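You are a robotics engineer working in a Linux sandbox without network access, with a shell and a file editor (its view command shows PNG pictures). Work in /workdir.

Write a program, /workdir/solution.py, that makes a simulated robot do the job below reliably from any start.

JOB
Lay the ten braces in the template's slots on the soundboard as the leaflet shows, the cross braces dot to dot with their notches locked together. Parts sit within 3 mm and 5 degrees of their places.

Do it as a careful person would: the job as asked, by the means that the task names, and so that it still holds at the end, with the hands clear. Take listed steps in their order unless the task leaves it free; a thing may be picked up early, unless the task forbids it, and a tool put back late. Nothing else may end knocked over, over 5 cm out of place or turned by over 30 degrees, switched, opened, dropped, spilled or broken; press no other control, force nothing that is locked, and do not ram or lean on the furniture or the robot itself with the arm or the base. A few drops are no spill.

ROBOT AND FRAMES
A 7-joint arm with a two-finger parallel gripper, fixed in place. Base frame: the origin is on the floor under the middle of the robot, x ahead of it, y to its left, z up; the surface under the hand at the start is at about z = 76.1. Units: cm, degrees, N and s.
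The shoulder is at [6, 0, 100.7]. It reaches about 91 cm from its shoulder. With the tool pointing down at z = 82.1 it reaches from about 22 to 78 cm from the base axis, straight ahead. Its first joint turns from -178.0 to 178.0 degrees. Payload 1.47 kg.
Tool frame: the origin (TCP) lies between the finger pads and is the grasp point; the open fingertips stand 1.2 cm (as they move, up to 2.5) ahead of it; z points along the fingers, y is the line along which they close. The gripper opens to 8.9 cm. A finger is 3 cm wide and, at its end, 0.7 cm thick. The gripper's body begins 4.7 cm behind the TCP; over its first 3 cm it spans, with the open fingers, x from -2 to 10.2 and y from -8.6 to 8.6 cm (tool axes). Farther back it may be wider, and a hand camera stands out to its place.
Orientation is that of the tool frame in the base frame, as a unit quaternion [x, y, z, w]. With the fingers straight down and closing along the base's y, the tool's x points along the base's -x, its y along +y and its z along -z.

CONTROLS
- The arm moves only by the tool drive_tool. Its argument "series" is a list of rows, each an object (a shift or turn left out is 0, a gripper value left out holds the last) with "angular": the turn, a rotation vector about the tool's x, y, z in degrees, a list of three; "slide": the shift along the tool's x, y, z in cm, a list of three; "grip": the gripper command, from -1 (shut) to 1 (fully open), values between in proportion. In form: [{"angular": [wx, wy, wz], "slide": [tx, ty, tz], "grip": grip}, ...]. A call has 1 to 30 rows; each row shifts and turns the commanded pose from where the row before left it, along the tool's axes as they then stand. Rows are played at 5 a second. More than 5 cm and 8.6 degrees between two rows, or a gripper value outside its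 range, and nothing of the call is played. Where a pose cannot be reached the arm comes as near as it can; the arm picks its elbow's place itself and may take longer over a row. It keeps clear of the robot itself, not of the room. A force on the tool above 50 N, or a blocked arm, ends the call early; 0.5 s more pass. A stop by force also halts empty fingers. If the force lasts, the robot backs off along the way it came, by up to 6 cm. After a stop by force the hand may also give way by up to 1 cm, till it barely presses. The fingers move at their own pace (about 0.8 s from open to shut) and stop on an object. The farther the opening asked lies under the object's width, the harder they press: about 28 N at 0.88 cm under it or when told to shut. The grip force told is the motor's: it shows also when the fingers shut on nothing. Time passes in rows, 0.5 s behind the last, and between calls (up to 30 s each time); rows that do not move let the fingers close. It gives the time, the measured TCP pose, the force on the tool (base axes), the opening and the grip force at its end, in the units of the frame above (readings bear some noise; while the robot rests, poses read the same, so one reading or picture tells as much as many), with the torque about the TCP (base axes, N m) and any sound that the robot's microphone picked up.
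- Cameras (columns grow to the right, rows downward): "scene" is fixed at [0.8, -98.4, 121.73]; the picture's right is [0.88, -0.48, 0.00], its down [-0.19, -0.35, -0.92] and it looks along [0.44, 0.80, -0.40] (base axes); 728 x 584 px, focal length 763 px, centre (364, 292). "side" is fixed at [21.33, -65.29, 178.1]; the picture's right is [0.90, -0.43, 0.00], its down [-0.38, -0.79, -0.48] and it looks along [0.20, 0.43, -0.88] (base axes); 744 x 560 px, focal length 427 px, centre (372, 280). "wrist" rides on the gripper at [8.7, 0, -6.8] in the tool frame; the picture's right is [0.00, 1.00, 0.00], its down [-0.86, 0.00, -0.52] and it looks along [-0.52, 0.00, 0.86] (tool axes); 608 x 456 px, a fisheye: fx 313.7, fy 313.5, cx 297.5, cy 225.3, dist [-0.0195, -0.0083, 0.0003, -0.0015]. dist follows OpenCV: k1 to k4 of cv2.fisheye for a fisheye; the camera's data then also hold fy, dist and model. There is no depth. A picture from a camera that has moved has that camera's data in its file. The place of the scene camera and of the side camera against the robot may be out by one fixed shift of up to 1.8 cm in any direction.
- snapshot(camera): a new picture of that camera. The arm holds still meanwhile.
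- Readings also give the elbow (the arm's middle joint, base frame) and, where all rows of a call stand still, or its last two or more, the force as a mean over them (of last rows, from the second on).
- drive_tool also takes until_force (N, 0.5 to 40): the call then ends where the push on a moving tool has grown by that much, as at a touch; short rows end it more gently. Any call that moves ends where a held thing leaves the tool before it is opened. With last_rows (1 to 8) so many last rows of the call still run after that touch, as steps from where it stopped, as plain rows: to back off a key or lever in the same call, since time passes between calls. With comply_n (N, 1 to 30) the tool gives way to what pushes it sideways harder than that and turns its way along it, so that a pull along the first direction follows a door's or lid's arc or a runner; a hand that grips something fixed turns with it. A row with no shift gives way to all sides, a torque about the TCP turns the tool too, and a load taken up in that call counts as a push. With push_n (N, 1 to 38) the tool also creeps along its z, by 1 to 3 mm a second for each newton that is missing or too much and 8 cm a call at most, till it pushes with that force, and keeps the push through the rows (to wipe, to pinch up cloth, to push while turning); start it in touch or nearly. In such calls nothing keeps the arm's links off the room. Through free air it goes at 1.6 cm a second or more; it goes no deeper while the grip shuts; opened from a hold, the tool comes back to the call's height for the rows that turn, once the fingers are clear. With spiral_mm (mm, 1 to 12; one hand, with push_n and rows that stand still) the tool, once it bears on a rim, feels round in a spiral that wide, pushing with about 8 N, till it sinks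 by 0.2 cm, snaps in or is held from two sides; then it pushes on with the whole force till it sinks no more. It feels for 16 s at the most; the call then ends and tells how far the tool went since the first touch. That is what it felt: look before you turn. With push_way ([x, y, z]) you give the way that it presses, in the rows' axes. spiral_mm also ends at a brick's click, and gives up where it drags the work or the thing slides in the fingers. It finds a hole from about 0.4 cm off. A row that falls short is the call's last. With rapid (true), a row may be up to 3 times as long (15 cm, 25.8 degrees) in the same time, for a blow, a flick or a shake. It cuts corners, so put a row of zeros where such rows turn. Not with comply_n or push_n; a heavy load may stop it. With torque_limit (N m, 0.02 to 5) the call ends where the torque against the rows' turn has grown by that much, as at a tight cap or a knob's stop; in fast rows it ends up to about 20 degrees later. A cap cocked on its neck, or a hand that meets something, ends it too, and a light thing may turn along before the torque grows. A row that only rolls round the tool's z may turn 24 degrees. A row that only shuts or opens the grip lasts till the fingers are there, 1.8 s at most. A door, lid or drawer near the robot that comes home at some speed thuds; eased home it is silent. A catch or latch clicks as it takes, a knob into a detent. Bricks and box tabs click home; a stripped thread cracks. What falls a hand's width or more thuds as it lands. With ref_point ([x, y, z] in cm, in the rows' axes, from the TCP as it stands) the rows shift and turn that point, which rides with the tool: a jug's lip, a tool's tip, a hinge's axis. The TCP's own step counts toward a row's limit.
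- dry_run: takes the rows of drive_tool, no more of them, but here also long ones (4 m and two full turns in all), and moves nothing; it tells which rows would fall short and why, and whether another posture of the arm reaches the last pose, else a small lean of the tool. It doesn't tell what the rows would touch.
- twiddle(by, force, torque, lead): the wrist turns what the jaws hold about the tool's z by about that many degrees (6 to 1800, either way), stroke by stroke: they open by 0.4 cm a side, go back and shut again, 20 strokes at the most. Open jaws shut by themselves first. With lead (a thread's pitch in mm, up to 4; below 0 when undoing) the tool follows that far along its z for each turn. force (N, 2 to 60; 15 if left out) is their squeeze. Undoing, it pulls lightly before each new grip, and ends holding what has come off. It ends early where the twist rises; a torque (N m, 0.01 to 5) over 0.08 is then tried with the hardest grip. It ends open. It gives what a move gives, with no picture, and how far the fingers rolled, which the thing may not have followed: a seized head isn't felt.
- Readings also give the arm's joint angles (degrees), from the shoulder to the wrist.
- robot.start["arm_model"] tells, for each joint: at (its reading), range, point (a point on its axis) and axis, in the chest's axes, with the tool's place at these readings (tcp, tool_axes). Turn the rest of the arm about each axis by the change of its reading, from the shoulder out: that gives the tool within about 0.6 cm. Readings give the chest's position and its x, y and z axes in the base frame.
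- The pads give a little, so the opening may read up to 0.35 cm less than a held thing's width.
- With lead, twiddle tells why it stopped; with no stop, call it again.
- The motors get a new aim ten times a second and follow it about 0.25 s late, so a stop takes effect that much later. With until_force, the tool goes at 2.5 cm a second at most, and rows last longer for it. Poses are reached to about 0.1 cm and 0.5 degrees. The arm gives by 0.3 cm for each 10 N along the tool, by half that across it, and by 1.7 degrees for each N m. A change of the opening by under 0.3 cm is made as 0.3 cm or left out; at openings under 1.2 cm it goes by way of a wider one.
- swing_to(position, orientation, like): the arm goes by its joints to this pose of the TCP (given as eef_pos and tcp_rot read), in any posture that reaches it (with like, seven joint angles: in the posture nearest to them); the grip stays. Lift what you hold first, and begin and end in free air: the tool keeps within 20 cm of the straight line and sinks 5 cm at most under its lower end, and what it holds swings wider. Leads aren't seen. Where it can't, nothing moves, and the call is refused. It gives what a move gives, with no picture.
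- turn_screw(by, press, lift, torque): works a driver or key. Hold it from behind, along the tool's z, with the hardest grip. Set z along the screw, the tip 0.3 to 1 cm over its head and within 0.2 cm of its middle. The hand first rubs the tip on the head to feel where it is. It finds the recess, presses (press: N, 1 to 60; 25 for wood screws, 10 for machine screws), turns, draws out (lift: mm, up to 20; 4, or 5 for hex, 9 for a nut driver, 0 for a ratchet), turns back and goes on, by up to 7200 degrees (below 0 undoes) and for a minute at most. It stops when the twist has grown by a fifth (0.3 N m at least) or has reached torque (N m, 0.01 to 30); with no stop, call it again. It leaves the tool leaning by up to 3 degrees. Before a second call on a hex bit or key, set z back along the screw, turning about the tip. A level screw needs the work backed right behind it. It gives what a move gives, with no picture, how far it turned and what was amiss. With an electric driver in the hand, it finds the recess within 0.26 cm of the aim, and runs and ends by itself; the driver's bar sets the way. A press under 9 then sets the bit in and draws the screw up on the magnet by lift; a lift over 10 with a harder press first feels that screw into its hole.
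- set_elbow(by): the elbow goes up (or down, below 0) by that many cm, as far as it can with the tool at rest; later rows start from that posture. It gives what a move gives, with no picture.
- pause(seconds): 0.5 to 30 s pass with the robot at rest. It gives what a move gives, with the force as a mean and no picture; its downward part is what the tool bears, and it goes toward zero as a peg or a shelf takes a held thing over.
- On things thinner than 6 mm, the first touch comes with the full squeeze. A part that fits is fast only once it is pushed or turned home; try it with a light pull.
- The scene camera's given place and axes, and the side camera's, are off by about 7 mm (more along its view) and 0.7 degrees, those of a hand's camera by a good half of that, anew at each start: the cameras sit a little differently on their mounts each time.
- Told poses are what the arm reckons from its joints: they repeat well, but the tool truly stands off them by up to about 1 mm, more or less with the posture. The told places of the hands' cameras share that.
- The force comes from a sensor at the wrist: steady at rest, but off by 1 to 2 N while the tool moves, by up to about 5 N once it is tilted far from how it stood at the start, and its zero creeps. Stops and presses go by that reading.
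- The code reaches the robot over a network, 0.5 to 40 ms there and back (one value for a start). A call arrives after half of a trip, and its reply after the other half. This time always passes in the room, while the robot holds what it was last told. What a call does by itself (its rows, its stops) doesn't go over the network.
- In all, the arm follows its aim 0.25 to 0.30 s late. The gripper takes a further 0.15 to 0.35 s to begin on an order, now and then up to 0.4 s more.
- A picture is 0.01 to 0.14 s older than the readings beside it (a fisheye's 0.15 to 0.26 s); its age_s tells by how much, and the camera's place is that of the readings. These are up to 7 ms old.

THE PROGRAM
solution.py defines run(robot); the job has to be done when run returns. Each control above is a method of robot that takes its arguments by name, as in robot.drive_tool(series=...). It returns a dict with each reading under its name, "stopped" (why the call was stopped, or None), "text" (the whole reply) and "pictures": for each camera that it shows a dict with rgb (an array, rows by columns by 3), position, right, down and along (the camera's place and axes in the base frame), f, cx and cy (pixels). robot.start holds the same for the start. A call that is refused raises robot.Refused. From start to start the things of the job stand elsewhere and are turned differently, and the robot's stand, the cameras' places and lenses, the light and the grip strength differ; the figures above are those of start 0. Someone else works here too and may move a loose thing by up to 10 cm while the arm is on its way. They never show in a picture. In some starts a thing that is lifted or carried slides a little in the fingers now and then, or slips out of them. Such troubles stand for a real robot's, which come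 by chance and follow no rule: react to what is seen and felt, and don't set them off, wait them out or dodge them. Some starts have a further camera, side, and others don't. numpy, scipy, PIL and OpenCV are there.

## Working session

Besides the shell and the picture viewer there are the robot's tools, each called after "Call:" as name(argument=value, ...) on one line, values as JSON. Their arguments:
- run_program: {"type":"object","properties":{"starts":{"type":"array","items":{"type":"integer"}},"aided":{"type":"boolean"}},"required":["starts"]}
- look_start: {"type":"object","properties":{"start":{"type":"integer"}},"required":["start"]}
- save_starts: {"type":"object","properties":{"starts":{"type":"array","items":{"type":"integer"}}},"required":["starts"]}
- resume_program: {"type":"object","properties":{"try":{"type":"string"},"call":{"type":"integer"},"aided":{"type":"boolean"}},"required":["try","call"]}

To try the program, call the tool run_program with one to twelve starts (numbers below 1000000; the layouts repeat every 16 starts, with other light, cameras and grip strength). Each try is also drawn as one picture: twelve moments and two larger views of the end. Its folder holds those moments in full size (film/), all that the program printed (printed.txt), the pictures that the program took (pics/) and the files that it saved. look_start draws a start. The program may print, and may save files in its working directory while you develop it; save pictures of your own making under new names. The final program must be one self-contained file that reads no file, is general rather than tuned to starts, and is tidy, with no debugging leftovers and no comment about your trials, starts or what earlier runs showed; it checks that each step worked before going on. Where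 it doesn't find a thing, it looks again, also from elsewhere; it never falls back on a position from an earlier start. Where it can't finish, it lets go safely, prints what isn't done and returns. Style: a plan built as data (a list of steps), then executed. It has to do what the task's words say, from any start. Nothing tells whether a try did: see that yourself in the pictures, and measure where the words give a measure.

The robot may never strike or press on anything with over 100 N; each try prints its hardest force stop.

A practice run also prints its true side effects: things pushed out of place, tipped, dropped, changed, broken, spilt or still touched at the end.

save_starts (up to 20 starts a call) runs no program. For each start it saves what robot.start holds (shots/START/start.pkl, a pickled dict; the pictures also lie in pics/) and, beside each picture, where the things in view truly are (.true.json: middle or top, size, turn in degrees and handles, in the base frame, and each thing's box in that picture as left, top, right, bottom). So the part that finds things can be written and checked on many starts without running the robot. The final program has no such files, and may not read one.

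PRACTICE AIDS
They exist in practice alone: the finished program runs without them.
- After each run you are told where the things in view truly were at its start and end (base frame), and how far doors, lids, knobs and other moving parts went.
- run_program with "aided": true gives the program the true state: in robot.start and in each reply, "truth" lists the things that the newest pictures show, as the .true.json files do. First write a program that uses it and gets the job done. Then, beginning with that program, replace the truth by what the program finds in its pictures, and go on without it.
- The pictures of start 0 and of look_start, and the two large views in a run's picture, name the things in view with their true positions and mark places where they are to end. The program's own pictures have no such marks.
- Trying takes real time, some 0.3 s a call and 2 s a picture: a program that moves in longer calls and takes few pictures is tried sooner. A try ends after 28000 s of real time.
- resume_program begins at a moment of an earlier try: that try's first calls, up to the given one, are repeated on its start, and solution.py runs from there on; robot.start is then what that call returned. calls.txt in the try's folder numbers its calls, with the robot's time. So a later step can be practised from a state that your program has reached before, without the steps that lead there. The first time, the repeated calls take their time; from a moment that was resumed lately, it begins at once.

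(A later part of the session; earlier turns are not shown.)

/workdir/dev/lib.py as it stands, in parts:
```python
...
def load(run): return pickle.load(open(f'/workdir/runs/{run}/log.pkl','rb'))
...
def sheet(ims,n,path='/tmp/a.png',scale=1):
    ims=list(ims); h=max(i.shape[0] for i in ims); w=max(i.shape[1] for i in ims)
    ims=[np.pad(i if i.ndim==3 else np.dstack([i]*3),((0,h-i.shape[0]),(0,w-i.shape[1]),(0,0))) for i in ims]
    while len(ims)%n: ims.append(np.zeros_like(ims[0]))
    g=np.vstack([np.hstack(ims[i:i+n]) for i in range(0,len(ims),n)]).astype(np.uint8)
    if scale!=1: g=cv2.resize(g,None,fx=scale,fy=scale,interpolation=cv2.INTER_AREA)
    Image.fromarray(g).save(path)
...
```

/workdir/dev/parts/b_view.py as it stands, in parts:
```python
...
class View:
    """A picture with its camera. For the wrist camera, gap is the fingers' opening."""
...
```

```bash
cd /workdir; cat dev/parts/d_arm.py; cat dev/harness.py dev/lib.py
```

```text
# ---------------------------------------------------------------- the arm

STILL = [{}, {}]
DOWN = np.diag([1.0, -1, -1, 1])


class Trouble(Exception):
    """A step did not work out."""


class Slipped(Trouble):
    """The brace has left the fingers."""


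def tool_down(turn=0.0, pitch=0.0, roll=0.0):
    """Fingers down, the camera's side toward turn; a pitch above 0 makes the camera look more steeply down."""
    return level(0, 0, 0, turn) @ DOWN @ rigid(turn=(0, pitch, 0)) @ rigid(turn=(roll, 0, 0))


def hand_spheres(gap):
    """Spheres (x, y, z, radius) in the tool's frame that cover the hand."""
    knuckle = np.interp(gap, [0, FULL_GAP], [4.6, 7.0])
    pairs = [(0, gap / 2 + 0.2, 1.0, 1.7), (0, knuckle, -4.6, 2.0), (0, 3.0, -7.5, 3.4), (0, 2.6, -12, 3.9)]
    singles = [(9.4, 0, -8.0, 2.3), (6, 0, -10.5, 1.5), (-3.5, 0, -9.5, 3.0),
               (0, 0, -16, 4.8), (0, 0, -21, 4.9), (0, 0, -25, 5.0)]
    return np.array(pairs + [(x, -y, z, radius) for x, y, z, radius in pairs] + singles)


class Arm:
    """Moves the arm and keeps its last readings and the pose it was last told to take."""

    def __init__(self, robot):
        self.robot, self.reading = robot, robot.start
        model, chest = robot.start["arm_model"], robot.start["chest position"]
        self.rest = np.array(model["at"])
        self.limits = np.array(model["range"])
        self.points = np.array(model["point"]) + chest
        self.axes = unit(np.array(model["axis"]))
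        self.rest_tool = rigid(np.add(model["tcp"], chest),
                               Rotation.from_matrix(np.array(model["tool_axes"]).T).as_rotvec(degrees=True))
        self.base = self.points[0, :2]
        self.aim = self.pose

    @property
    def pose(self):
        return rigid(self.reading["eef_pos"], Rotation.from_quat(self.reading["tcp_rot"]).as_rotvec(degrees=True))

    @property
    def gap(self):
        return self.reading["finger_gap"]

    @property
    def joints(self):
        return np.array(self.reading["joint angles"])

    def bearing(self, point):
        return np.degrees(np.arctan2(point[1] - self.base[1], point[0] - self.base[0]))

    def forward(self, joints):
        """The tool's pose, and a point on and the direction of each joint's axis."""
        link, points, axes = np.eye(4), [], []
        for point, axis, angle in zip(self.points, self.axes, joints - self.rest):
            points.append(apply(link, point))
            axes.append(link[:3, :3] @ axis)
            turn = rigid(turn=axis * angle)
            turn[:3, 3] = point - apply(turn, point)
            link = link @ turn
        return link @ self.rest_tool, np.array(points), np.array(axes)

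    def posture(self, pose):
        """The joint angles, elbow up, that reach the pose with some room to spare, or None."""
        bearing = self.bearing(pose[:3, 3])
        joints = np.array([bearing, 15, 0, 110, 0, 55, wrapped(bearing - heading(pose))])
        free = [0, 1, 3, 4, 5, 6]
        for _ in range(25):
            tool, points, axes = self.forward(joints)
            miss = np.r_[pose[:3, 3] - tool[:3, 3], 30 * cv2.Rodrigues(pose[:3, :3] @ tool[:3, :3].T)[0].ravel()]
            if np.abs(miss).max() < 1e-3:
                joints[6] = wrapped(joints[6])
                inside = np.all((joints > self.limits[:, 0] + 3) & (joints < self.limits[:, 1] - 3))
                easy = joints[3] > 32 and abs(joints[4]) < 100 and joints[5] > 12 and abs(joints[6]) < 169
                return joints if inside and easy else None
            jacobian = np.c_[np.cross(axes, tool[:3, 3] - points), 30 * axes][free].T
            step = np.degrees(np.linalg.solve(jacobian.T @ jacobian + 0.01 * np.eye(6), jacobian.T @ miss))
            joints[free] += step / max(1, np.abs(step).max() / 25)
        return None

    def spheres(self, joints, gap):
        """Spheres in the base frame that cover the hand and the forearm."""
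        tool, points, _ = self.forward(joints)
        hand = hand_spheres(gap)
        forearm = np.linspace(points[3], points[5], 6) - (0, 0, 2)
        return np.r_[apply(tool, hand[:, :3]), forearm], np.r_[hand[:, 3], np.full(6, 7.0)]

    def note(self, reading):
        self.reading = reading
        return reading["stopped"]

    def swing(self, pose, joints):
        """Goes by the joints; gives why the move was stopped, if it was."""
        target = {"position": pose[:3, 3].tolist(), "orientation": Rotation.from_matrix(pose[:3, :3]).as_quat().tolist()}
        for posture in ({"like": joints.tolist()}, {}):
            try:
                stopped = self.note(self.robot.swing_to(**target, **posture))
            except self.robot.Refused:
                continue
            self.aim = self.pose if stopped else pose
            return stopped
        return self.move(pose)

    def move(self, *poses, step=2.0, force=None):
        """Goes along straight lines through the poses; gives why the move was stopped, if it was."""
        path = [self.aim]
        for pose in poses:
            start, change = path[-1], offset(path[-1], pose)
            count = int(max(np.linalg.norm(change[:3]) / step, np.linalg.norm(change[3:]) / 7)) + 1
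            path += [nudged(start, change * (k + 1) / count) for k in range(count)]
        limit = {"until_force": force} if force else {}
        for first in range(0, len(path) - 1, 28):
            part = path[first:first + 29]
            changes = [offset(start, end) for start, end in zip(part, part[1:])]
            rows = [{"slide": change[:3].tolist(), "angular": change[3:].tolist()} for change in changes]
            stopped = self.note(self.robot.drive_tool(series=rows + STILL, **limit))
            self.aim = part[-1]
            if stopped:
                way = unit(part[-1][:3, 3] - part[0][:3, 3])
                self.aim = rigid(way * (way @ (self.pose[:3, 3] - part[-1][:3, 3]))) @ part[-1]
            if np.any(np.abs(offset(self.aim, self.pose)) > (0.3, 0.3, 0.3, 1.2, 1.2, 1.2)):
                self.aim = self.pose
                return stopped or "fell short"
            if stopped:
                return stopped
        return None

    def set_gap(self, gap):
        self.note(self.robot.drive_tool(series=[{"grip": float(np.clip(2 * gap / FULL_GAP - 1, -1, 1))}]))



# ---- development harness
import pickle as _pickle, sys as _sys, time as _time, traceback as _tb
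np.set_printoptions(suppress=True, linewidth=250, precision=3)
_TRACE = open("trace.txt", "w")
def _fmt(a):
    if isinstance(a, dict): return "{" + " ".join(f"{k}:{v:.2f}" for k, v in sorted(a.items())) + "}"
    return str(a)
class _Rec:
    def __init__(s, robot):
        s._r = robot; s.start = robot.start; s.Refused = robot.Refused; s.log = [("start", {}, robot.start)]; s.pics = 0
    def __getattr__(s, name):
        def call(**k):
            try: r = getattr(s._r, name)(**k)
            except s.Refused as e:
                s.log.append((name, k, str(e))); trace("REFUSED", name, e); raise
            s.log.append((name, k, r))
            if name == "snapshot": s.pics += 1
            if r.get("stopped") and "as much as was asked" not in r["stopped"]: trace("STOPPED", name, r["stopped"])
            for line in r.get("text", "").splitlines():
                if any(w in line for w in ("thud", "click", "sound", "heard", "short")): trace("TEXT", line)
            return r
        return call
_REC = None
def trace(*a):
    print(f"[{len(_REC.log) - 1}|{_REC.pics}]", *map(_fmt, a), file=_TRACE, flush=True)
_run = run
def run(robot):
    global _REC
    _REC = _Rec(robot); t0 = _time.time()
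    try: _run(_REC)
    except Exception: trace(_tb.format_exc()); raise
    finally:
        trace("END real", round(_time.time() - t0), "cpu", round(_time.process_time()))
        _pickle.dump(_REC.log, open("log.pkl", "wb"))
import glob,pickle,json,sys,time
from PIL import Image
for _f in sorted(glob.glob('/workdir/dev/parts/*.py')):
    exec(compile(open(_f).read(),_f,'exec'))
np.set_printoptions(suppress=True,linewidth=200,precision=3)
def load(run): return pickle.load(open(f'/workdir/runs/{run}/log.pkl','rb'))
def truth(i):
    return json.load(open(f'/workdir/shots/{i%16}/pics/000_side.true.json'))['things']
def draw(view,pts,ok=None,k=2,im=None):
    if im is None: im=cv2.resize(np.clip(view.rgb,0,255).astype(np.uint8),None,fx=k,fy=k,interpolation=cv2.INTER_CUBIC)
    for j,p in enumerate(view.pixels(pts)):
        cv2.circle(im,(int((p[0]+.5)*k),int((p[1]+.5)*k)),1,(0,255,0) if ok is None or ok[j] else (255,0,255),-1)
    return im
def sheet(ims,n,path='/tmp/a.png',scale=1):
    ims=list(ims); h=max(i.shape[0] for i in ims); w=max(i.shape[1] for i in ims)
    ims=[np.pad(i if i.ndim==3 else np.dstack([i]*3),((0,h-i.shape[0]),(0,w-i.shape[1]),(0,0))) for i in ims]
    while len(ims)%n: ims.append(np.zeros_like(ims[0]))
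    g=np.vstack([np.hstack(ims[i:i+n]) for i in range(0,len(ims),n)]).astype(np.uint8)
    if scale!=1: g=cv2.resize(g,None,fx=scale,fy=scale,interpolation=cv2.INTER_AREA)
    Image.fromarray(g).save(path)
def trace(*a): print(*a)
```

```bash
cd /workdir; cat dev/parts/e_job.py
```

```text
# ---------------------------------------------------------------- the job

TIP_OVER_FOOT = 0.65
CARRY_HEIGHT = 2.4
TOUCH = 3.0


@dataclass
class Grasp:
    """A way to take a brace: the tool's pose, and how the brace then sits in the hand."""
    tool: np.ndarray
    in_hand: np.ndarray
    fit_to_lay: bool
    cost: float


def grasp_at(kind, brace, along, turn, pitch, roll):
    tilt = np.abs(np.sin(np.radians([pitch, roll])))
    in_hand_tip = (TIP_OVER_FOOT if abs(pitch) < 7 else 0.3) + FINGER_HALF_WIDTH * tilt[0]
    tip = in_hand_tip + kind.width / 2 * tilt[1] + (abs(pitch) >= 7) * tilt[1]
    hand = tool_down(turn, pitch) @ rigid((0, 0, -FINGER_TIP))
    tool = brace @ rigid((along, 0, tip), (roll, 0, 0)) @ hand
    in_hand = inverse(rigid((along, 0, tip - kind.width / 2 * tilt[1])) @ hand)
    mark = apply(inverse(CAMERA_IN_TOOL) @ in_hand, (DOT_AT if kind.dot else kind.length / 2, 0, 0.5))
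    fit_to_lay = turn == 0 and abs(pitch) < 7 and -mark[1] / mark[2] < 0.76 and abs(along) < 3.1
    if kind is BLUE:
        fit_to_lay &= along < NOTCH_AT - 2.6
    best_along = {NARROW: 2.2, WIDE: 1.2, LONG_TONE: 0.6}.get(kind, 0)
    cost = 4 * (not fit_to_lay) + 0.3 * abs(along - best_along) + 0.1 * abs(pitch) + 0.08 * abs(roll)
    return Grasp(tool, in_hand, fit_to_lay, cost)


def approach_gap(kind):
    return kind.width + 1.1


def backed_off(tool, by):
    return nudged(tool, (0, 0, -by, 0, 0, 0))


class Job:
    def __init__(self, robot):
        self.robot, self.arm = robot, Arm(robot)
        self.mount_error = np.zeros(6)
        self.board = self.room = None
        self.sightings = []
        self.seated = {}
        self.held = self.in_hand = None

    # ------------------------------------------------------------ moving

    def clearance(self, joints, gap):
        """The least room between the arm, with what it holds, and the walls or the leaflet."""
        if self.room is None:
            return np.inf
        centres, radii = self.arm.spheres(joints, gap)
        room = np.min(self.room.room_around(centres) - radii)
        if self.held:
            room = min(room, self.room.room_around(self.held_points(self.arm.forward(joints)[0])).min())
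        return room

    def held_points(self, tool):
        return apply(tool @ self.in_hand, np.outer(np.linspace(-0.5, 0.5, 9), (self.held.length, 0, 0)))

    def headroom(self, joints):
        """How high the fingers, and what they hold, are over the tallest brace on the board."""
        tool = self.arm.forward(joints)[0]
        lowest = self.held_points(tool) if self.held else apply(tool, [(0, 0, FINGER_TIP)])
        return lowest[:, 2].min() - (USUAL_TOP if self.board is None else self.board[2, 3]) - 1.2

    def route(self, goal):
        """Postures that lead to the goal clear of the room."""
        start, gap = self.arm.joints, self.arm.gap

        def margin(joints):
            return min(self.clearance(joints, gap), 2.5 * self.headroom(joints), 2.0)

        def least_margin(route):
            stops = [start, *route]
            return min(margin(joints) for first, second in zip(stops, stops[1:])
                       for joints in np.linspace(first, second, 3 + int(np.abs(second - first).max() / 5)))

        def routes():
            yield [goal]
            middle = self.arm.forward((start + goal) / 2)[0]
            for by in (2, 5):
                yield [self.arm.posture(raised(middle, by)), goal]
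            height = max(self.arm.forward(joints)[0][2, 3] for joints in (start, goal))
            free = self.arm.bearing(self.board[:, 3]) if self.board is not None else start[0]
            for radius, by in product((44, 34), (2, 10)):
                folded = self.arm.posture(level(*(self.arm.base + (radius, 0)), height + by, 0) @ DOWN)
                if folded is None:
                    continue
                first, last, *turning = (np.r_[bearing, folded[1:6], roll] for bearing, roll in (
                    (start[0], start[6]), (goal[0], goal[6]), (free, start[6]), (free, goal[6])))
                yield from ([(first + last) / 2, goal], [first, goal], [last, goal], [first, last, goal],
                            [turning[0], turning[1], goal], [first, *turning, last, goal])

        wanted, best = min(margin(start), margin(goal)) - 0.3, (-np.inf, None)
        for route in routes():
            if all(joints is not None for joints in route):
                best = max(best, (least_margin(route), route), key=lambda pair: pair[0])
                if best[0] >= wanted:
                    break
        if best[0] < min(wanted, 0):
            raise Trouble("no free way for the arm")
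        return best[1]

    def check(self, stopped):
        if self.held and self.arm.gap < self.held.width - 0.3:
            self.held = None
            raise Slipped("it slipped out of the fingers")
        return stopped

    def move(self, *poses, **how):
        return self.check(self.arm.move(*poses, **how))

    def rise(self, height=CARRY_HEIGHT):
        """Lifts the hand, and what it holds, to at least this height over the template."""
        missing = height - 1.2 - self.headroom(self.arm.joints)
        if missing > 0.3:
            up = raised(self.arm.aim, missing)
            self.move(up if self.arm.posture(up) is not None else backed_off(self.arm.aim, missing))

    def travel(self, pose):
        goal = self.arm.posture(pose)
        if goal is None:
            raise Trouble("out of reach")
        self.rise()
        for joints in self.route(goal):
            stopped = self.check(self.arm.swing(pose if joints is goal else self.arm.forward(joints)[0], joints))
            if stopped:
                raise Trouble(f"the arm was stopped on its way: {stopped}")
        self.check(self.arm.note(self.robot.pause(seconds=0.5)))

    # ------------------------------------------------------------ looking

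    def look(self):
        return View(self.robot.snapshot(camera="wrist")["pictures"]["wrist"], self.arm.gap, self.mount_error)

    def look_at(self, point, distance):
        """A view of the point from a pose that is reachable and clear of the room, or None."""
        bearing, options = self.arm.bearing(point), []
        for turn, pitch, roll in product((0, 45, -45, 90, -90), (30, 15, 45, 60, 0), (0, 20, -20)):
            tool = tool_down(bearing + turn, pitch, roll)
            tool[:3, 3] = point - apply(tool @ CAMERA_IN_TOOL, (0, 0, distance))
            joints = self.arm.posture(tool)
            if joints is not None and self.clearance(joints, FULL_GAP) > 3 and self.headroom(joints) > 3:
                options.append((abs(turn) / 6 + abs(pitch - 30) + abs(roll), len(options), tool))
        if not options:
            return None
        self.travel(min(options)[2])
        return self.look()

    def find_board(self):
        """Finds the board, and from several sides of it how the wrist camera sits on the hand."""
        pictures = self.robot.start["pictures"]
        views = [View(pictures["wrist"], self.arm.gap)]
        fixed = [View(picture) for name, picture in pictures.items() if name != "wrist"]
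        self.arm.set_gap(FULL_GAP)

        def guesses():
            yield rough_board(views[:1])
            yield rough_board(views[:1] + fixed)
            for turn in (0, -40, 40, -80, 80):
                bearing = wrapped(self.arm.bearing(views[0].tool[:, 3]) + turn)
                self.travel(rigid((*(self.arm.base + 32 * direction(bearing)), USUAL_TOP + 32)) @ tool_down(bearing, 30))
                yield rough_board([self.look()])

        for guess in guesses():
            if guess is None:
                continue
            bearing = self.arm.bearing(guess[:, 3])
            over = []
            for turn, pitch, height, inward in ((0, 28, 24, -1), (0, 0, 20, -4), (100, 12, 21, 2), (-100, 12, 21, 2)):
                self.travel(rigid((*(guess[:2, 3] - inward * direction(bearing)), USUAL_TOP + height))
                            @ tool_down(bearing + turn, pitch))
                over.append(self.look())
                if len(over) == 1:
                    guess = rough_board(over)
                    if guess is None:
                        break
                guess, self.mount_error, share = fit_board(over, guess, self.mount_error)
                trace("board", guess[:3, 3], heading(guess), self.mount_error, share)  # DEV
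            if guess is not None and share > 0.55:
                self.board = guess
                for view in views + over:
                    view.pose = nudged(view.told, self.mount_error)
                return views + over
            self.mount_error = np.zeros(6)
        raise Trouble("the template was not found")

    def survey(self, views):
        """Maps the table round the board and notes the braces on it."""
        for x, y in ((0, -16), (36, -6), (-36, -6)):
            self.room = map_room(views, self.board)
            for share in (1, 0.8, 0.6, 0.4):
                view = self.look_at(apply(self.board, (share * x, share * y, -BOARD_HEIGHT)), 42)
                if view:
                    views.append(view)
                    break
        self.room = map_room(views, self.board)
        trace("room", self.room.table[:3, 3], heading(self.room.table), self.room.half_size, self.room.open_side, self.room.leaflet is not None and (self.room.leaflet[:3, 3], heading(self.room.leaflet)))  # DEV
        for view in views:
            self.note_braces(view)

    def note_braces(self, view):
        """Brings the list of loose braces up to date with what the view shows."""
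        fresh = sight_braces(view, self.board, self.room)
        kept = []
        for old in self.sightings:
            same = [new for new in fresh if old.distance(new.pose[:3, 3]) < 1 and new.distance(old.pose[:3, 3]) < 1.2
                    or (new.cut or old.cut) and min(old.distance(new.pose[:3, 3]), new.distance(old.pose[:3, 3])) < 0.8]
            body = apply(old.pose, np.outer(np.linspace(-0.4, 0.4, 9), (old.length, 0, 0)) + (0, 0, 1.2))
            if not same:
                if open_table(view, body, self.board, self.room).mean() < 0.8:
                    kept.append(old)
            elif all(new.cut or new.quality < old.quality and np.abs(offset(old.pose, new.pose)[:2]).max() < 1
                     for new in same) and old.quality > max(new.quality for new in same):
                fresh = [new for new in fresh if new not in same]
                kept.append(old)
            else:
                for new in same:
                    new.ruled_out |= old.ruled_out
        self.sightings = kept + fresh
        trace("sightings", " ".join(f"({s.pose[0, 3]:.1f},{s.pose[1, 3]:.1f},{heading(s.pose):.0f} L{s.length:.1f}{s.dot[:1]}{'c' * s.cut})" for s in self.sightings))  # DEV

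    def search(self, kind):
        """Looks over the table, nearest places first, till a brace of this kind shows."""
        self.arm.set_gap(FULL_GAP)
        x, y = (np.linspace(12 - half, half - 12, 1 + int(half / 13)) for half in self.room.half_size)
        places = [apply(self.room.table, (*place, 0)) for place in product(x, y)]
        places = [place for place in places if np.linalg.norm(place[:2] - self.arm.base) < 88]
        for sighting in self.sightings:
            sighting.ruled_out.discard(kind)
        while places:
            places.sort(key=lambda place: -np.linalg.norm(place - self.arm.pose[:3, 3]))
            view = self.look_at(places.pop(), 34)
            if view:
                self.note_braces(view)
                if any(sighting.misfit(kind) < 1.2 for sighting in self.sightings):
                    return

    # ------------------------------------------------------------ taking a brace

    def finger_room(self, kind, tool, own):
        """How much room the opened fingers have from the board and the other braces."""
        across = approach_gap(kind) / 2 + 0.9
        points = apply(tool, [(x, y, FINGER_TIP - 1) for x in (-1.5, 0, 1.5) for y in (-across, across)])
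        rooms = [other.distance(points).min() - 0.6 for other in self.sightings if other is not own]
        if tool[2, 3] < self.board[2, 3] + FINGER_TIP:
            rooms.append(beyond_outline(apply(inverse(self.board), points)).min() - RIM)
        return min(rooms, default=np.inf)

    def plan_grasp(self, kind, brace, own=None, tilts=(0, 6, -6, 12, -12, 18, -18, 23, -23)):
        flat = kind.length / 2 - kind.taper
        alongs = [along for along in (0, 0.6, 1.2, 2.2, 3, 4.5, 6, 7.5) if along <= flat - 0.6]
        alongs += [-along for along in alongs if along]
        if kind is RED:
            alongs = [along for along in alongs if abs(along - NOTCH_AT) > 1.5]
        sides = [(brace, 0), (brace, 180) if kind.dot else (brace @ level(0, 0, 0, 180), 0)]
        grasps = [grasp_at(kind, pose, along, turn, pitch, roll)
                  for (pose, turn), along, pitch, roll in product(sides, alongs, tilts, tilts)
                  if abs(roll) <= 18 and np.hypot(pitch, roll) < 26]
        best = None
        for grasp in sorted(grasps, key=lambda grasp: grasp.cost):
            if best and grasp.cost >= best.cost:
                break
            postures = [self.arm.posture(grasp.tool)]
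            if postures[0] is None:
                continue
            postures.append(self.arm.posture(backed_off(grasp.tool, 10)))
            if postures[1] is None:
                continue
            room = min(self.clearance(joints, approach_gap(kind)) for joints in postures)
            fingers = self.finger_room(kind, grasp.tool, own)
            grasp.cost += (2 * max(0, 2 - room) + 6 * max(0, 0.6 - fingers) + 20 * (room < 0.3 or fingers < 0)
                           + 0.05 * max(0, abs(postures[0][6]) - 135) + 0.002 * abs(postures[0][6]))
            if best is None or grasp.cost < best.cost:
                best = grasp
        return best

    def measure_standing(self, view, kind, guess):
        """The pose of a brace of this kind that stands near the guess, or None."""
        pose, shares = fit_brace(view, kind, guess, (1, 1, 0.02, 0.01, 0.01, 5), (12, 7, 4, 2, 2))
        trace("standing", kind.name, pose[:3, 3], round(heading(pose), 2), shares)  # DEV
        marks = [shares[tag] for tag in ("end", "dot") if tag in shares]
        return pose if shares["side"] > 0.7 and marks and max(marks) > 0.7 else None

    def measure_held(self, view):
        """Notes how the brace now sits in the hand."""
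        pose, shares = fit_brace(view, self.held, view.tool @ self.in_hand, (0.3, 0.1, 0.02, 0.01, 0.05, 0.5), (5, 3, 2, 2))
        free, free_shares = fit_brace(view, self.held, view.tool @ self.in_hand, (0.5, 0.1, 0.4, 0.01, 3, 0.5), (10, 6, 3, 2, 2))
        trace("held", offset(view.tool @ self.in_hand, pose), shares, "free", offset(view.tool @ self.in_hand, free), free_shares)  # DEV
        if min(shares.get(tag, 1) for tag in ("side", "end", "dot")) < 0.6:
            pose = free
        self.in_hand = inverse(view.tool) @ pose

    def take(self, kind, sighting):
        """Picks up the sighted brace; gives the grasp, or None if it is not as expected."""
        grasp = self.plan_grasp(kind, sighting.pose, sighting)
        if grasp is None:
            sighting.ruled_out.add(kind)
            return None
        self.travel(backed_off(grasp.tool, 10))
        self.arm.set_gap(approach_gap(kind) + 1.5)
        view = self.look()
        brace = self.measure_standing(view, kind, sighting.pose)
        if brace is None:
            sighting.ruled_out.add(kind)
            self.note_braces(view)
            return None
        sighting.pose, sighting.length, sighting.cut = brace, kind.length, False
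        grasp = self.plan_grasp(kind, brace, sighting)
        if grasp is None or grasp.cost > 20:
            raise Trouble("there is no room for the hand")
        trace("grasp", round(grasp.cost, 2), grasp.fit_to_lay, offset(DOWN, grasp.in_hand), offset(grasp.tool @ grasp.in_hand, brace)[3:], self.arm.posture(grasp.tool))  # DEV
        if np.abs(offset(self.arm.aim, grasp.tool)[3:]).max() > 15:
            self.travel(backed_off(grasp.tool, 10))
        self.arm.set_gap(approach_gap(kind))
        if self.move(backed_off(grasp.tool, 6), backed_off(grasp.tool, 2.5)):
            raise Trouble("the hand did not get to the brace")
        view = self.look()
        again = self.measure_standing(view, kind, brace)
        if again is None or np.abs(offset(brace, again)).max() > 3:
            self.move(backed_off(grasp.tool, 10))
            self.note_braces(self.look())
            return None
        tool = again @ inverse(brace) @ grasp.tool
        if self.move(backed_off(tool, 2), tool, step=0.4, force=5):
            self.move(backed_off(tool, 10))
            raise Trouble("the fingers met something")
        self.arm.set_gap(0)
        trace("closed", self.arm.gap, offset(tool, self.arm.pose), self.arm.reading["ft_force"])  # DEV
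        if abs(self.arm.gap - kind.width) > 0.12:
            self.arm.set_gap(approach_gap(kind))
            self.move(backed_off(tool, 10))
            sighting.ruled_out.add(kind)
            self.note_braces(self.look())
            return None
        error = offset(tool, self.arm.pose)
        self.held = kind
        self.in_hand = inverse(rigid((error[0], 0, error[2]))) @ grasp.in_hand
        self.sightings.remove(sighting)
        self.measure_held(self.look())
        self.move(backed_off(tool, 1), step=0.5)
        self.rise()
        return grasp

    def let_go(self):
        kind, self.held = self.held, None
        self.arm.set_gap(max(1.35, kind.width + 0.6))
        self.move(backed_off(self.arm.aim, 1.5), step=0.5)

    def set_down(self):
        """Stands the held brace on a free place of the table where it is easy to take."""
        kind, here = self.held, self.arm.pose @ self.in_hand
        body = np.outer(np.linspace(-0.5, 0.5, 3 + int(kind.length)), (kind.length, 0, 0))
        span = np.arange(-48, 49, 3)
        places = sorted(product(span, span, (0, 30, -30, 60, -60, 90, -90, 135, -135)),
                        key=lambda place: np.hypot(*place[:2]) + abs(place[2]) / 6)
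        for x, y, turn in places:
            brace = level(here[0, 3] + x, here[1, 3] + y, self.room.table[2, 3], heading(here) + turn)
            points = apply(brace, body)
            if (not 28 < np.linalg.norm(brace[:2, 3] - self.arm.base) < 68
                    or self.room.edge_distances(points).min() < 4 or self.room.room_around(points).min() < 4
                    or beyond_outline(apply(inverse(self.board), points)).min() < RIM + 3
                    or any(other.distance(points).min() < 3.5 for other in self.sightings)):
                continue
            tool = brace @ inverse(self.in_hand)
            postures = [self.arm.posture(raised(tool, by)) for by in (0, BOARD_HEIGHT + CARRY_HEIGHT)]
            if any(joints is None or self.clearance(joints, 2) < 1.5 for joints in postures):
                continue
            grasp = self.plan_grasp(kind, brace, tilts=(0,))
            if grasp and grasp.cost < 1.5:
                break
        else:
            raise Trouble("there is no free place on the table")
        trace("set down", brace[:3, 3], heading(brace))  # DEV
        self.travel(raised(tool, BOARD_HEIGHT + CARRY_HEIGHT))
        self.measure_held(self.look())
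        tool = brace @ inverse(self.in_hand)
        self.move(raised(tool, 1.2))
        self.move(raised(tool, -0.5), step=0.12, force=TOUCH)
        self.sightings.append(Sighting(brace, kind.length, kind.dot, False, 1.0))
        self.let_go()

    def fetch(self, kind):
        """Ends with a brace of this kind in the hand, held so that it can be laid."""
        searches = 0
        for _ in range(12):
            here = self.arm.pose[:3, 3]
            sighting = min(self.sightings, default=None,
                           key=lambda seen: max(seen.misfit(kind), 0.6) + 0.002 * seen.distance(here))
            if sighting is None or sighting.misfit(kind) > 3:
                searches += 1
                if searches > 2:
                    break
                self.search(kind)
                continue
            grasp = self.take(kind, sighting)
            if grasp and grasp.fit_to_lay:
                return
            if grasp:
                self.set_down()
        raise Trouble("it was not found standing on the table")

    # ------------------------------------------------------------ laying a brace

    def braces_on_board(self, board):
        return [(step.kind, board @ pose) for step, pose in self.seated.items()]

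    def board_as_seen(self, views, others=()):
        """The board's pose as the last of these views, all taken close together, has it."""
        def track(index, view):
            braces = self.braces_on_board(self.board) + list(others)
            if self.held:
                braces.append((self.held, view.tool @ self.in_hand))

            def place(values):
                slack = values[6 + 6 * index:12 + 6 * index] if view is not views[-1] else np.zeros(6)
                return view.pose @ inverse(nudged(view.pose, slack)) @ nudged(self.board, values)
            return view, visible_template(view, self.board, braces), place

        spread = [0.12] * 3 + [0.15] * 3 + ([0.015] * 3 + [0.04] * 3) * (len(views) - 1)
        values, miss = fit_edges([track(index, view) for index, view in enumerate(views)], spread, (5, 3, 2, 1.5))
        trace("board seen", values[:6], len(miss), round(np.mean(miss < 1), 2))  # DEV
        return nudged(self.board, values)

    def seat_of(self, step):
        """Where the brace is to end, in the board's frame; the blue one goes by the red one's notch."""
        seat = slot_pose(step)
        if step.kind is BLUE:
            notch = apply(inverse(seat) @ self.seated[PLAN[0]], (NOTCH_AT, 0, 0))
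            seat = seat @ rigid((np.clip(notch[0] - NOTCH_AT, -0.07, 0.07), np.clip(notch[1] / 2, -0.05, 0.05), 0))
        return seat

    def choose_seat(self, step):
        """The seat with the hand turned the easier way, and an offset beside it from which to look."""
        options = []
        asides = [(-5, 0)] if step.kind is FINGER else [(0, 2.2), (0, -2.2)]
        for turn, aside in product([0] if step.kind.dot else [0, 180], asides):
            seat = self.seat_of(step) @ level(0, 0, 0, turn)
            beside = rigid((*aside, SLOT_DEPTH + CARRY_HEIGHT))
            postures = [self.arm.posture(self.board @ pose @ inverse(self.in_hand)) for pose in (seat, seat @ beside)]
            if all(joints is not None for joints in postures):
                room = min(self.clearance(joints, 2) for joints in postures)
                options.append((max(0, 2 - room) + abs(postures[0][6]) / 180, len(options), seat, beside))
        if not options:
            raise Trouble("its slot is out of reach")
        return min(options)[2:]

    def lay(self, step):
        kind = step.kind
        seat, beside = self.choose_seat(step)
        entry = kind.height / 2 if kind is BLUE else SLOT_DEPTH
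        self.travel(self.board @ seat @ beside @ inverse(self.in_hand))
        first = self.look()
        self.measure_held(first)
        board = self.board_as_seen([first])

        def over(height):
            return raised(board @ seat, height) @ inverse(self.in_hand)

        self.move(over(SLOT_DEPTH + CARRY_HEIGHT), over(entry + 1.2))
        for attempt in range(6):
            hover = entry + (1.1 if kind is BLUE else 0.4)
            self.move(over(hover))
            view = self.look()
            self.measure_held(view)
            board = self.board_as_seen([first, view])
            error = offset(board @ seat, view.tool @ self.in_hand)
            trace("hover error", error, "ends", round(error[1] + np.radians(error[5]) * kind.length / 2, 3), round(error[1] - np.radians(error[5]) * kind.length / 2, 3), "resid", offset(self.arm.aim, view.tool))  # DEV
            if abs(error[0]) > 0.1 or abs(error[1]) > 0.1:
                continue
            self.move(raised(self.arm.aim, -error[2] - 0.3), step=0.1, force=TOUCH)
            error = offset(board @ seat, self.arm.pose @ self.in_hand)
            trace("DOWN", kind.name, attempt, error, self.arm.reading["ft_force"], self.arm.reading["wrist_torque"])  # DEV
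            if error[2] < 0.2:
                break
            self.move(nudged(raised(self.arm.aim, 0.8), (0, 0, 0, 0, 0, 0)), nudged(over(hover + 0.5), (0.4, 0.4, 0, 0, 0, 1.5)))
        else:
            raise Trouble("it did not go into its slot")
        self.let_go()
        self.move(backed_off(self.arm.aim, 3.5))
        view = self.look()
        board = self.board_as_seen([view], [(kind, board @ seat)])
        pose, shares = fit_brace(view, kind, board @ seat, (0.3, 0.3, 0.03, 0.01, 0.05, 1), (5, 3, 2, 2))
        trace("seated", offset(board @ slot_pose(step), pose), shares)  # DEV
        self.seated[step] = inverse(board) @ pose

    def do(self, step):
        for _ in range(3):
            try:
                self.fetch(step.kind)
                self.lay(step)
                return
            except Trouble as trouble:
                print(f"{step.kind.name}: {trouble}")
                if self.held:
                    self.set_down()


def run(robot):
    job = Job(robot)
    job.survey(job.find_board())
    for step in PLAN:
        trace("=====", step.kind.name, job.arm.reading["time_s"])  # DEV
        job.do(step)
    job.rise(12)
```

```bash
cd /workdir; ls runs/010_start0 runs/010_start0/film; ls runs/010_start0/pics | head -8; grep -v sightings runs/010_start0/trace.txt | head -120 | cut -c1-260
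```

```text
runs/010_start0:
calls.txt
film
film.png
log.pkl
pics
printed.txt
solution.py
trace.txt

runs/010_start0/film:
00_0s.png
01_41s.png
02_76s.png
03_105s.png
04_153s.png
05_219s.png
06_312s.png
07_429s.png
08_591s.png
09_691s.png
10_809s.png
11_928s.png
000_scene.json
000_scene.png
000_side.json
000_side.png
000_wrist.json
000_wrist.png
005_wrist.json
005_wrist.png
[4|1] board [41.275 -6.516 77.07 ] 89.73831565277234 [ 0.027 -0.025  0.116 -0.072  0.024 -0.006] 0.9265639165911151
[7|2] board [41.352 -6.539 76.487] 90.00341351355206 [ 0.025 -0.116  0.693 -0.052  0.028 -0.28 ] 0.929551692589204
[10|3] board [41.524 -6.188 76.479] 90.05538103266879 [-0.361 -0.206  0.656 -0.009  0.046 -0.325] 0.9297445255474452
[13|4] board [41.541 -6.193 76.49 ] 90.01995913170072 [-0.341 -0.202  0.628  0.016  0.027 -0.29 ] 0.9287671232876712
[22|7] room [62.141 -5.393 73.89 ] 90.0 [62.4 41.8] 1 (array([66.741, -0.593, 73.89 ]), np.float64(-76.47935324774592))
[22|7] ===== red-dotted cross brace 34.1
[26|8] standing red-dotted cross brace [45.99  29.186 73.929] -7.31 {dot:1.00 end:1.00 side:1.00}
[26|8] grasp 0.09 True [ 0.    0.   -3.12  0.    0.    0.  ] [0. 0. 0.] [ 36.131  22.8     0.    122.949   0.003  34.253  43.437]
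[29|9] standing red-dotted cross brace [46.09  29.126 74.004] -7.34 {dot:1.00 end:1.00 side:1.00}
[31|9] closed 0.81 [ 0.016 -0.026 -0.016 -0.107  0.127  0.117] [-0.3, -0.1, 0.0]
[32|10] held [-0.015 -0.047 -0.022  0.     0.014  0.141] {dot:1.00 end:1.00 side:0.80} free [-0.015 -0.053 -0.077  0.    -0.151  0.18 ] {dot:1.00 end:0.00 side:0.84}
[37|11] held [-0.004 -0.004 -0.009 -0.     0.016 -0.031] {dot:1.00 end:1.00 side:0.85} free [-0.006 -0.005 -0.024 -0.     0.019 -0.026] {dot:1.00 end:1.00 side:0.85}
[37|11] board seen [-0.033 -0.01  -0.007 -0.018 -0.144 -0.056] 514 0.96
[40|12] held [-0.002  0.002 -0.012  0.     0.009 -0.022] {dot:1.00 end:1.00 side:0.85} free [-0.    -0.003 -0.047 -0.    -0.138  0.007] {dot:1.00 end:0.00 side:0.86}
[40|12] board seen [-0.009  0.014  0.011  0.005 -0.126 -0.071] 845 0.95
[40|12] hover error [ 0.042 -0.007  0.927 -0.056  0.154 -0.067] ends -0.024 0.01 resid [ 0.02   0.005 -0.056 -0.085 -0.148  0.061]
[41|12] DOWN red-dotted cross brace 0 [ 0.151 -0.001  0.456  0.065 -0.115 -0.038] [-0.5, 0.0, 1.3] [-0.12, -0.18, 0.0]
[44|13] held [-0.002  0.001 -0.004 -0.     0.007  0.004] {dot:1.00 end:1.00 side:0.83} free [ 0.    -0.002 -0.029 -0.    -0.114  0.027] {dot:1.00 end:0.00 side:0.84}
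[44|13] board seen [-0.04  -0.005 -0.005 -0.016 -0.096 -0.043] 844 0.95
[44|13] hover error [-0.037  0.032  0.882  0.04   0.068 -0.041] ends 0.022 0.043 resid [ 0.004 -0.019  0.032  0.034 -0.025  0.018]
[45|13] DOWN red-dotted cross brace 1 [-0.009  0.036  0.06   0.176 -0.029  0.088] [-0.4, -0.2, -0.1] [0.01, -0.06, 0.01]
[49|14] board seen [-0.019 -0.012 -0.006  0.112 -0.111 -0.001] 603 0.92
[49|14] seated [-0.015  0.033  0.022 -0.     0.001 -0.136] {dot:1.00 end:1.00 side:1.00}
[49|14] ===== blue-dotted cross brace 72.5
[53|15] standing blue-dotted cross brace [37.764 22.053 73.922] 10.43 {dot:1.00 end:1.00 side:1.00}
[53|15] grasp 0.05 True [ 0.    0.   -3.12  0.    0.    0.  ] [ 0. -0. -0.] [ 34.78    7.462   0.    146.443   0.002  26.099  24.346]
[56|16] standing blue-dotted cross brace [37.787 22.048 73.987] 10.47 {dot:1.00 end:1.00 side:1.00}
[58|16] closed 0.81 [ 0.046 -0.014 -0.033 -0.228 -0.015  0.029] [-0.2, -0.1, 0.0]
[59|17] held [ 0.02  -0.048 -0.01   0.    -0.009  0.113] {dot:1.00 end:1.00 side:0.94} free [ 0.025 -0.052 -0.036  0.    -0.171  0.14 ] {dot:1.00 end:0.00 side:0.94}
[64|18] held [ 0.001  0.011 -0.011  0.    -0.026 -0.046] {dot:1.00 end:1.00 side:0.90} free [ 0.019  0.002 -0.074 -0.    -0.588  0.034] {dot:1.00 end:0.00 side:0.92}
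[64|18] board seen [ 0.009  0.019 -0.023 -0.103 -0.095 -0.047] 358 0.89
[67|19] held [ 0.002  0.001  0.023  0.    -0.005 -0.007] {dot:1.00 end:1.00 side:0.91} free [ 0.005  0.002  0.038  0.    -0.012 -0.011] {dot:1.00 end:1.00 side:0.95}
[67|19] board seen [ 0.026  0.006  0.009 -0.055 -0.101 -0.023] 614 0.91
[67|19] hover error [ 0.001 -0.004  1.895  0.016 -0.145  0.072] ends 0.014 -0.023 resid [-0.027  0.008 -0.003 -0.022  0.169 -0.103]
[68|19] DOWN blue-dotted cross brace 0 [-0.046  0.029  0.054  0.015  0.104  0.091] [-0.8, 0.0, 0.6] [0.06, -0.08, -0.05]
[72|20] board seen [ 0.054  0.007 -0.044 -0.05  -0.068 -0.071] 437 0.87
[72|20] seated [-0.072  0.04   0.076 -0.    -0.03  -0.01 ] {dot:1.00 end:1.00 side:1.00}
[72|20] ===== long tone bar 101.2
[76|21] standing long tone bar [45.471 45.533 73.942] 54.34 {end:1.00 side:1.00}
[76|21] grasp 0.65 True [-0.681  0.    -3.21   0.     6.     0.   ] [-0.  0. -0.] [ 48.99   36.581   0.    101.168   0.945  36.283  -6.093]
[79|22] standing long tone bar [45.505 45.509 74.03 ] 54.4 {end:1.00 side:1.00}
[81|22] closed 0.63 [-0.001  0.045  0.003 -0.018  0.054  0.039] [-0.4, -0.2, 0.0]
[82|23] held [ 0.003 -0.047  0.018  0.    -0.028  0.143] {end:1.00 side:1.00} free [-0.027 -0.041  0.129  0.    -0.914  0.187] {end:1.00 side:0.99}
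[85|23] STOPPED swing_to the held thing left the tool; the commanded pose is now the measured one
[89|24] standing long tone bar [ 35.807 -35.449  73.89 ] 173.38 {end:0.50 side:0.50}
[93|25] standing long tone bar [56.92   8.844 73.892] 111.03 {end:0.00 side:0.20}
[97|26] standing long tone bar [26.824 11.757 73.889] 50.16 {end:0.00 side:0.15}
[101|27] standing long tone bar [35.77  17.581 73.891] -168.17 {end:0.00 side:0.20}
[105|28] standing long tone bar [46.917 31.33  73.908] -137.58 {end:0.00 side:0.80}
[109|29] standing long tone bar [24.191  4.251 73.889] 78.37 {end:0.20 side:0.13}
[113|30] standing long tone bar [ 47.389 -27.708  73.895] -169.52 {end:0.00 side:0.18}
[114|30] REFUSED swing_to it found no way there; nothing moved
[118|31] standing long tone bar [ 30.489 -13.05   73.893] 75.66 {end:0.20 side:0.20}
[119|31] REFUSED swing_to it found no way there; nothing moved
[123|32] standing long tone bar [28.069 -4.367 73.893] 115.67 {end:0.20 side:0.25}
[127|33] standing long tone bar [ 30.382 -13.25   73.889] 76.25 {end:0.20 side:0.20}
[131|34] standing long tone bar [ 29.74  -24.549  73.889] 108.86 {end:0.00 side:0.09}
[139|36] standing long tone bar [ 35.758 -36.017  73.89 ] 173.5 {end:0.50 side:0.50}
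[143|37] standing long tone bar [27.629 -4.064 73.9  ] 115.24 {end:0.30 side:0.16}
[147|38] standing long tone bar [ 34.633 -27.459  73.892] 162.84 {end:0.00 side:0.14}
[151|39] standing long tone bar [55.272 -3.507 73.894] 59.07 {end:0.30 side:0.32}
[155|40] standing long tone bar [ 30.394 -13.455  73.89 ] 75.24 {end:0.00 side:0.16}
[159|41] standing long tone bar [58.226  4.555 73.891] 88.74 {end:0.00 side:0.18}
[164|42] standing long tone bar [56.696 11.087 73.89 ] 119.65 {end:0.00 side:0.16}
[168|43] standing long tone bar [46.854 31.275 73.908] -137.6 {end:0.00 side:0.80}
[172|44] standing long tone bar [34.924 17.408 73.891] -169.06 {end:0.00 side:0.19}
[176|45] standing long tone bar [27.951 13.419 73.892] -142.06 {end:0.30 side:0.19}
[180|46] standing long tone bar [25.125  7.886 73.891] 70.64 {end:0.00 side:0.14}
[184|47] standing long tone bar [ 45.236 -28.041  73.894] -174.08 {end:0.00 side:0.23}
[184|47] ===== short tone bar 279.7
[188|48] standing short tone bar [ 57.486 -46.618  73.94 ] -170.49 {end:1.00 side:1.00}
[188|48] grasp 0.1 True [ 0.    0.   -3.12  0.    0.    0.  ] [  -0.    0. -180.] [-42.169  59.722   0.     58.215  -0.     62.065 -51.687]
[191|49] standing short tone bar [ 57.498 -46.643  74.018] -170.51 {end:1.00 side:1.00}
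[193|49] closed 0.63 [-0.063 -0.034  0.038 -0.105 -0.121 -0.153] [-0.4, -0.2, 0.1]
[194|50] held [-0.007 -0.05   0.012  0.    -0.031  0.035] {end:1.00 side:1.00} free [ 0.016 -0.045  0.081  0.    -0.538  0.044] {end:1.00 side:1.00}
[199|51] held [-0.003  0.004  0.026  0.    -0.03   0.028] {end:1.00 side:1.00} free [ 0.026  0.01   0.114 -0.    -0.663  0.038] {end:1.00 side:1.00}
[199|51] board seen [ 0.041 -0.069  0.027  0.181 -0.04  -0.034] 232 0.97
[202|52] held [ 0.005 -0.001  0.005  0.    -0.035  0.013] {end:1.00 side:1.00} free [ 0.027  0.003  0.069  0.    -0.518  0.023] {end:1.00 side:1.00}
[202|52] board seen [ 0.02  -0.037  0.06   0.157 -0.075 -0.018] 381 0.99
[202|52] hover error [ 0.002  0.009  0.869  0.087 -0.064  0.045] ends 0.015 0.003 resid [-0.047  0.003 -0.006  0.109  0.063 -0.049]
[203|52] DOWN short tone bar 0 [ 0.059  0.014  0.006  0.005 -0.122  0.121] [-0.5, -0.3, 0.2] [0.04, -0.06, 0.0]
[207|53] board seen [ 0.053 -0.01   0.032 -0.014 -0.244  0.07 ] 220 0.93
[207|53] seated [ 0.059  0.013  0.011  0.     0.002 -0.134] {end:1.00 side:1.00}
[207|53] ===== finger brace 306.4
[211|54] standing finger brace [ 30.295 -30.363  73.899] 143.64 {end:0.80 foot:0.20 side:1.00}
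[211|54] grasp 0.03 True [ 0.    0.   -3.12  0.    0.    0.  ] [  -0.    0. -180.] [-51.363   7.841   0.    145.968  -0.     26.192 -15.011]
[214|55] standing finger brace [ 30.27  -30.368  73.921] 143.56 {end:1.00 foot:1.00 side:1.00}
[216|55] closed 0.63 [-0.003  0.03  -0.019 -0.145 -0.072 -0.077] [-0.3, 0.0, 0.4]
[217|56] held [ 0.007 -0.042  0.014  0.     0.009  0.051] {side:0.00} free [ 0.034 -0.046  0.048  0.    -0.007  0.144] {side:0.00}
[222|57] held [-0.  0.  0. -0. -0.  0.] {side:0.00} free [-0.  0.  0. -0. -0.  0.] {side:0.00}
[222|57] board seen [-0.012 -0.046 -0.025  0.209 -0.004 -0.042] 243 0.88
[225|58] held [ 0.  0.  0. -0.  0.  0.] {side:0.00} free [ 0.  0.  0. -0.  0.  0.] {side:0.00}
[225|58] board seen [-0.008 -0.042 -0.016  0.169 -0.034 -0.062] 396 0.89
[225|58] hover error [-0.085  0.045  0.93  -0.095  0.109  0.035] ends 0.046 0.043 resid [-0.08  -0.055 -0.036 -0.077 -0.062 -0.014]
[226|58] DOWN finger brace 0 [-0.027  0.011  0.05  -0.046  0.066  0.118] [-0.3, -0.2, 0.2] [0.04, -0.05, 0.0]
[230|59] board seen [-0.022 -0.029 -0.033  0.054  0.102  0.047] 345 0.92
[230|59] seated [-0.013  0.008  0.033  0.     0.015 -0.066] {end:1.00 foot:0.00 side:1.00}
[230|59] ===== finger brace 333.1
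[234|60] standing finger brace [ 25.869 -41.381  73.892] 144.42 {end:0.50 foot:1.00 side:1.00}
[238|61] standing finger brace [ 39.912 -50.964  73.912] 94.5 {end:1.00 side:1.00}
[238|61] grasp 0.06 True [ 0.    0.   -3.12  0.    0.    0.  ] [  -0.    0. -180.] [-56.374  41.119   0.     91.727  -0.     47.154  29.122]
[241|62] standing finger brace [ 39.9   -50.915  73.946] 94.51 {end:1.00 foot:1.00 side:1.00}
[243|62] closed 0.63 [ 0.    -0.071  0.006  0.24   0.091 -0.276] [-0.3, 0.1, 0.2]
[244|63] held [-0.031 -0.042  0.016  0.     0.012  0.021] {side:0.00} free [-0.059 -0.039  0.011  0.     0.814 -0.114] {side:0.00}
[249|64] held [ 0. -0.  0.  0.  0.  0.] {side:0.00} free [ 0. -0.  0.  0.  0.  0.] {side:0.00}
[249|64] board seen [ 0.073  0.062 -0.101  0.133  0.164  0.235] 164 0.87
[252|65] held [ 0. -0. -0.  0.  0.  0.] {side:0.00} free [ 0. -0. -0.  0.  0.  0.] {side:0.00}
[252|65] board seen [ 0.056  0.038 -0.066  0.049  0.175  0.224] 236 0.9
[252|65] hover error [ 0.072  0.015  0.853 -0.08  -0.483 -0.122] ends 0.01 0.021 resid [ 0.027 -0.037  0.03  -0.05   0.405  0.132]
[253|65] DOWN finger brace 0 [ 0.013  0.003  0.472 -0.194 -0.244 -0.07 ] [-0.6, -0.6, 0.7] [0.1, -0.06, 0.0]
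[256|66] held [-0.  0.  0.  0.  0.  0.] {side:0.00} free [-0.  0.  0.  0.  0.  0.] {side:0.00}
[256|66] board seen [ 0.066  0.052 -0.07   0.003  0.178  0.252] 237 0.9
[256|66] hover error [ 0.011  0.039  0.919  0.083 -0.244 -0.183] ends 0.031 0.047 resid [ 0.014 -0.022 -0.005  0.095  0.201  0.156]
[257|66] DOWN finger brace 1 [-0.035  0.022  0.505  0.049 -0.091 -0.21 ] [-0.3, -0.5, 0.2] [0.08, -0.06, 0.01]
[260|67] held [ 0.  0. -0.  0.  0.  0.] {side:0.00} free [ 0.  0. -0.  0.  0.  0.] {side:0.00}
[260|67] board seen [ 0.069  0.034 -0.06   0.059  0.187  0.24 ] 236 0.89
[260|67] hover error [ 0.057 -0.008  0.846  0.156 -0.07   0.069] ends -0.005 -0.011 resid [ 0.028  0.019  0.034  0.15   0.127 -0.054]
[261|67] DOWN finger brace 2 [ 0.023 -0.003  0.485  0.182  0.065  0.144] [0.1, -0.2, 1.0] [0.03, 0.0, 0.0]
[264|68] held [ 0.  0.  0. -0. -0. -0.] {side:0.00} free [ 0.  0.  0. -0. -0. -0.] {side:0.00}
[264|68] board seen [ 0.066  0.042 -0.075  0.047  0.179  0.237] 236 0.91
```

View /workdir/start0/pics/000_side.png

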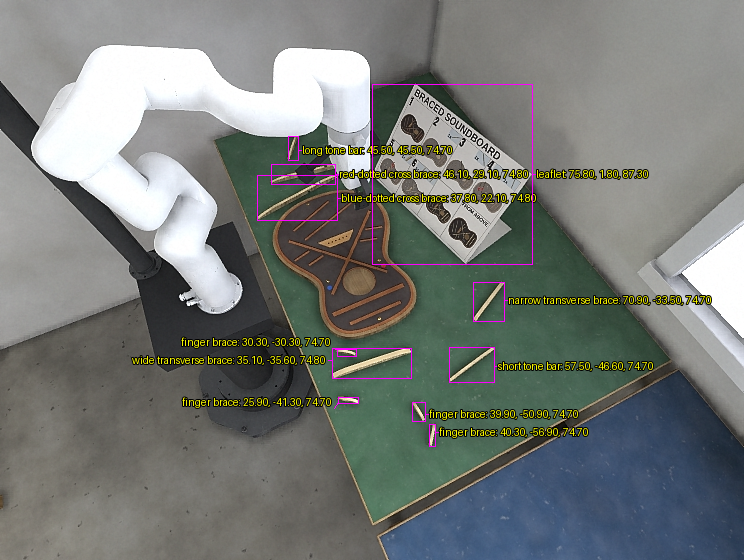

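```bash
cd /workdir; cat > /tmp/t.py <<'E'
exec(open('/workdir/dev/lib.py').read())
L=load('010_start0')
def V(i,me=np.array([-0.341,-0.202,0.628,0.016,0.027,-0.29])):
    r=L[i][2]; return View(r['pictures']['wrist'],r['finger_gap'],me)
ims=[np.clip(V(i).rgb,0,255).astype(np.uint8) for i in (82,105,249,252)]
sheet(ims,2)
for i in (83,84,85,86): print(L[i][0],L[i][2]['text'][:600] if isinstance(L[i][2],dict) else L[i][2]);print()
E
python3 /tmp/t.py
```

```text
Traceback (most recent call last):
  File "/tmp/t.py", line 5, in <module>
    ims=[np.clip(V(i).rgb,0,255).astype(np.uint8) for i in (82,105,249,252)]
                 ~^^^
  File "/tmp/t.py", line 4, in V
    r=L[i][2]; return View(r['pictures']['wrist'],r['finger_gap'],me)
                                                  ~^^^^^^^^^^^^^^
KeyError: 'finger_gap'
```

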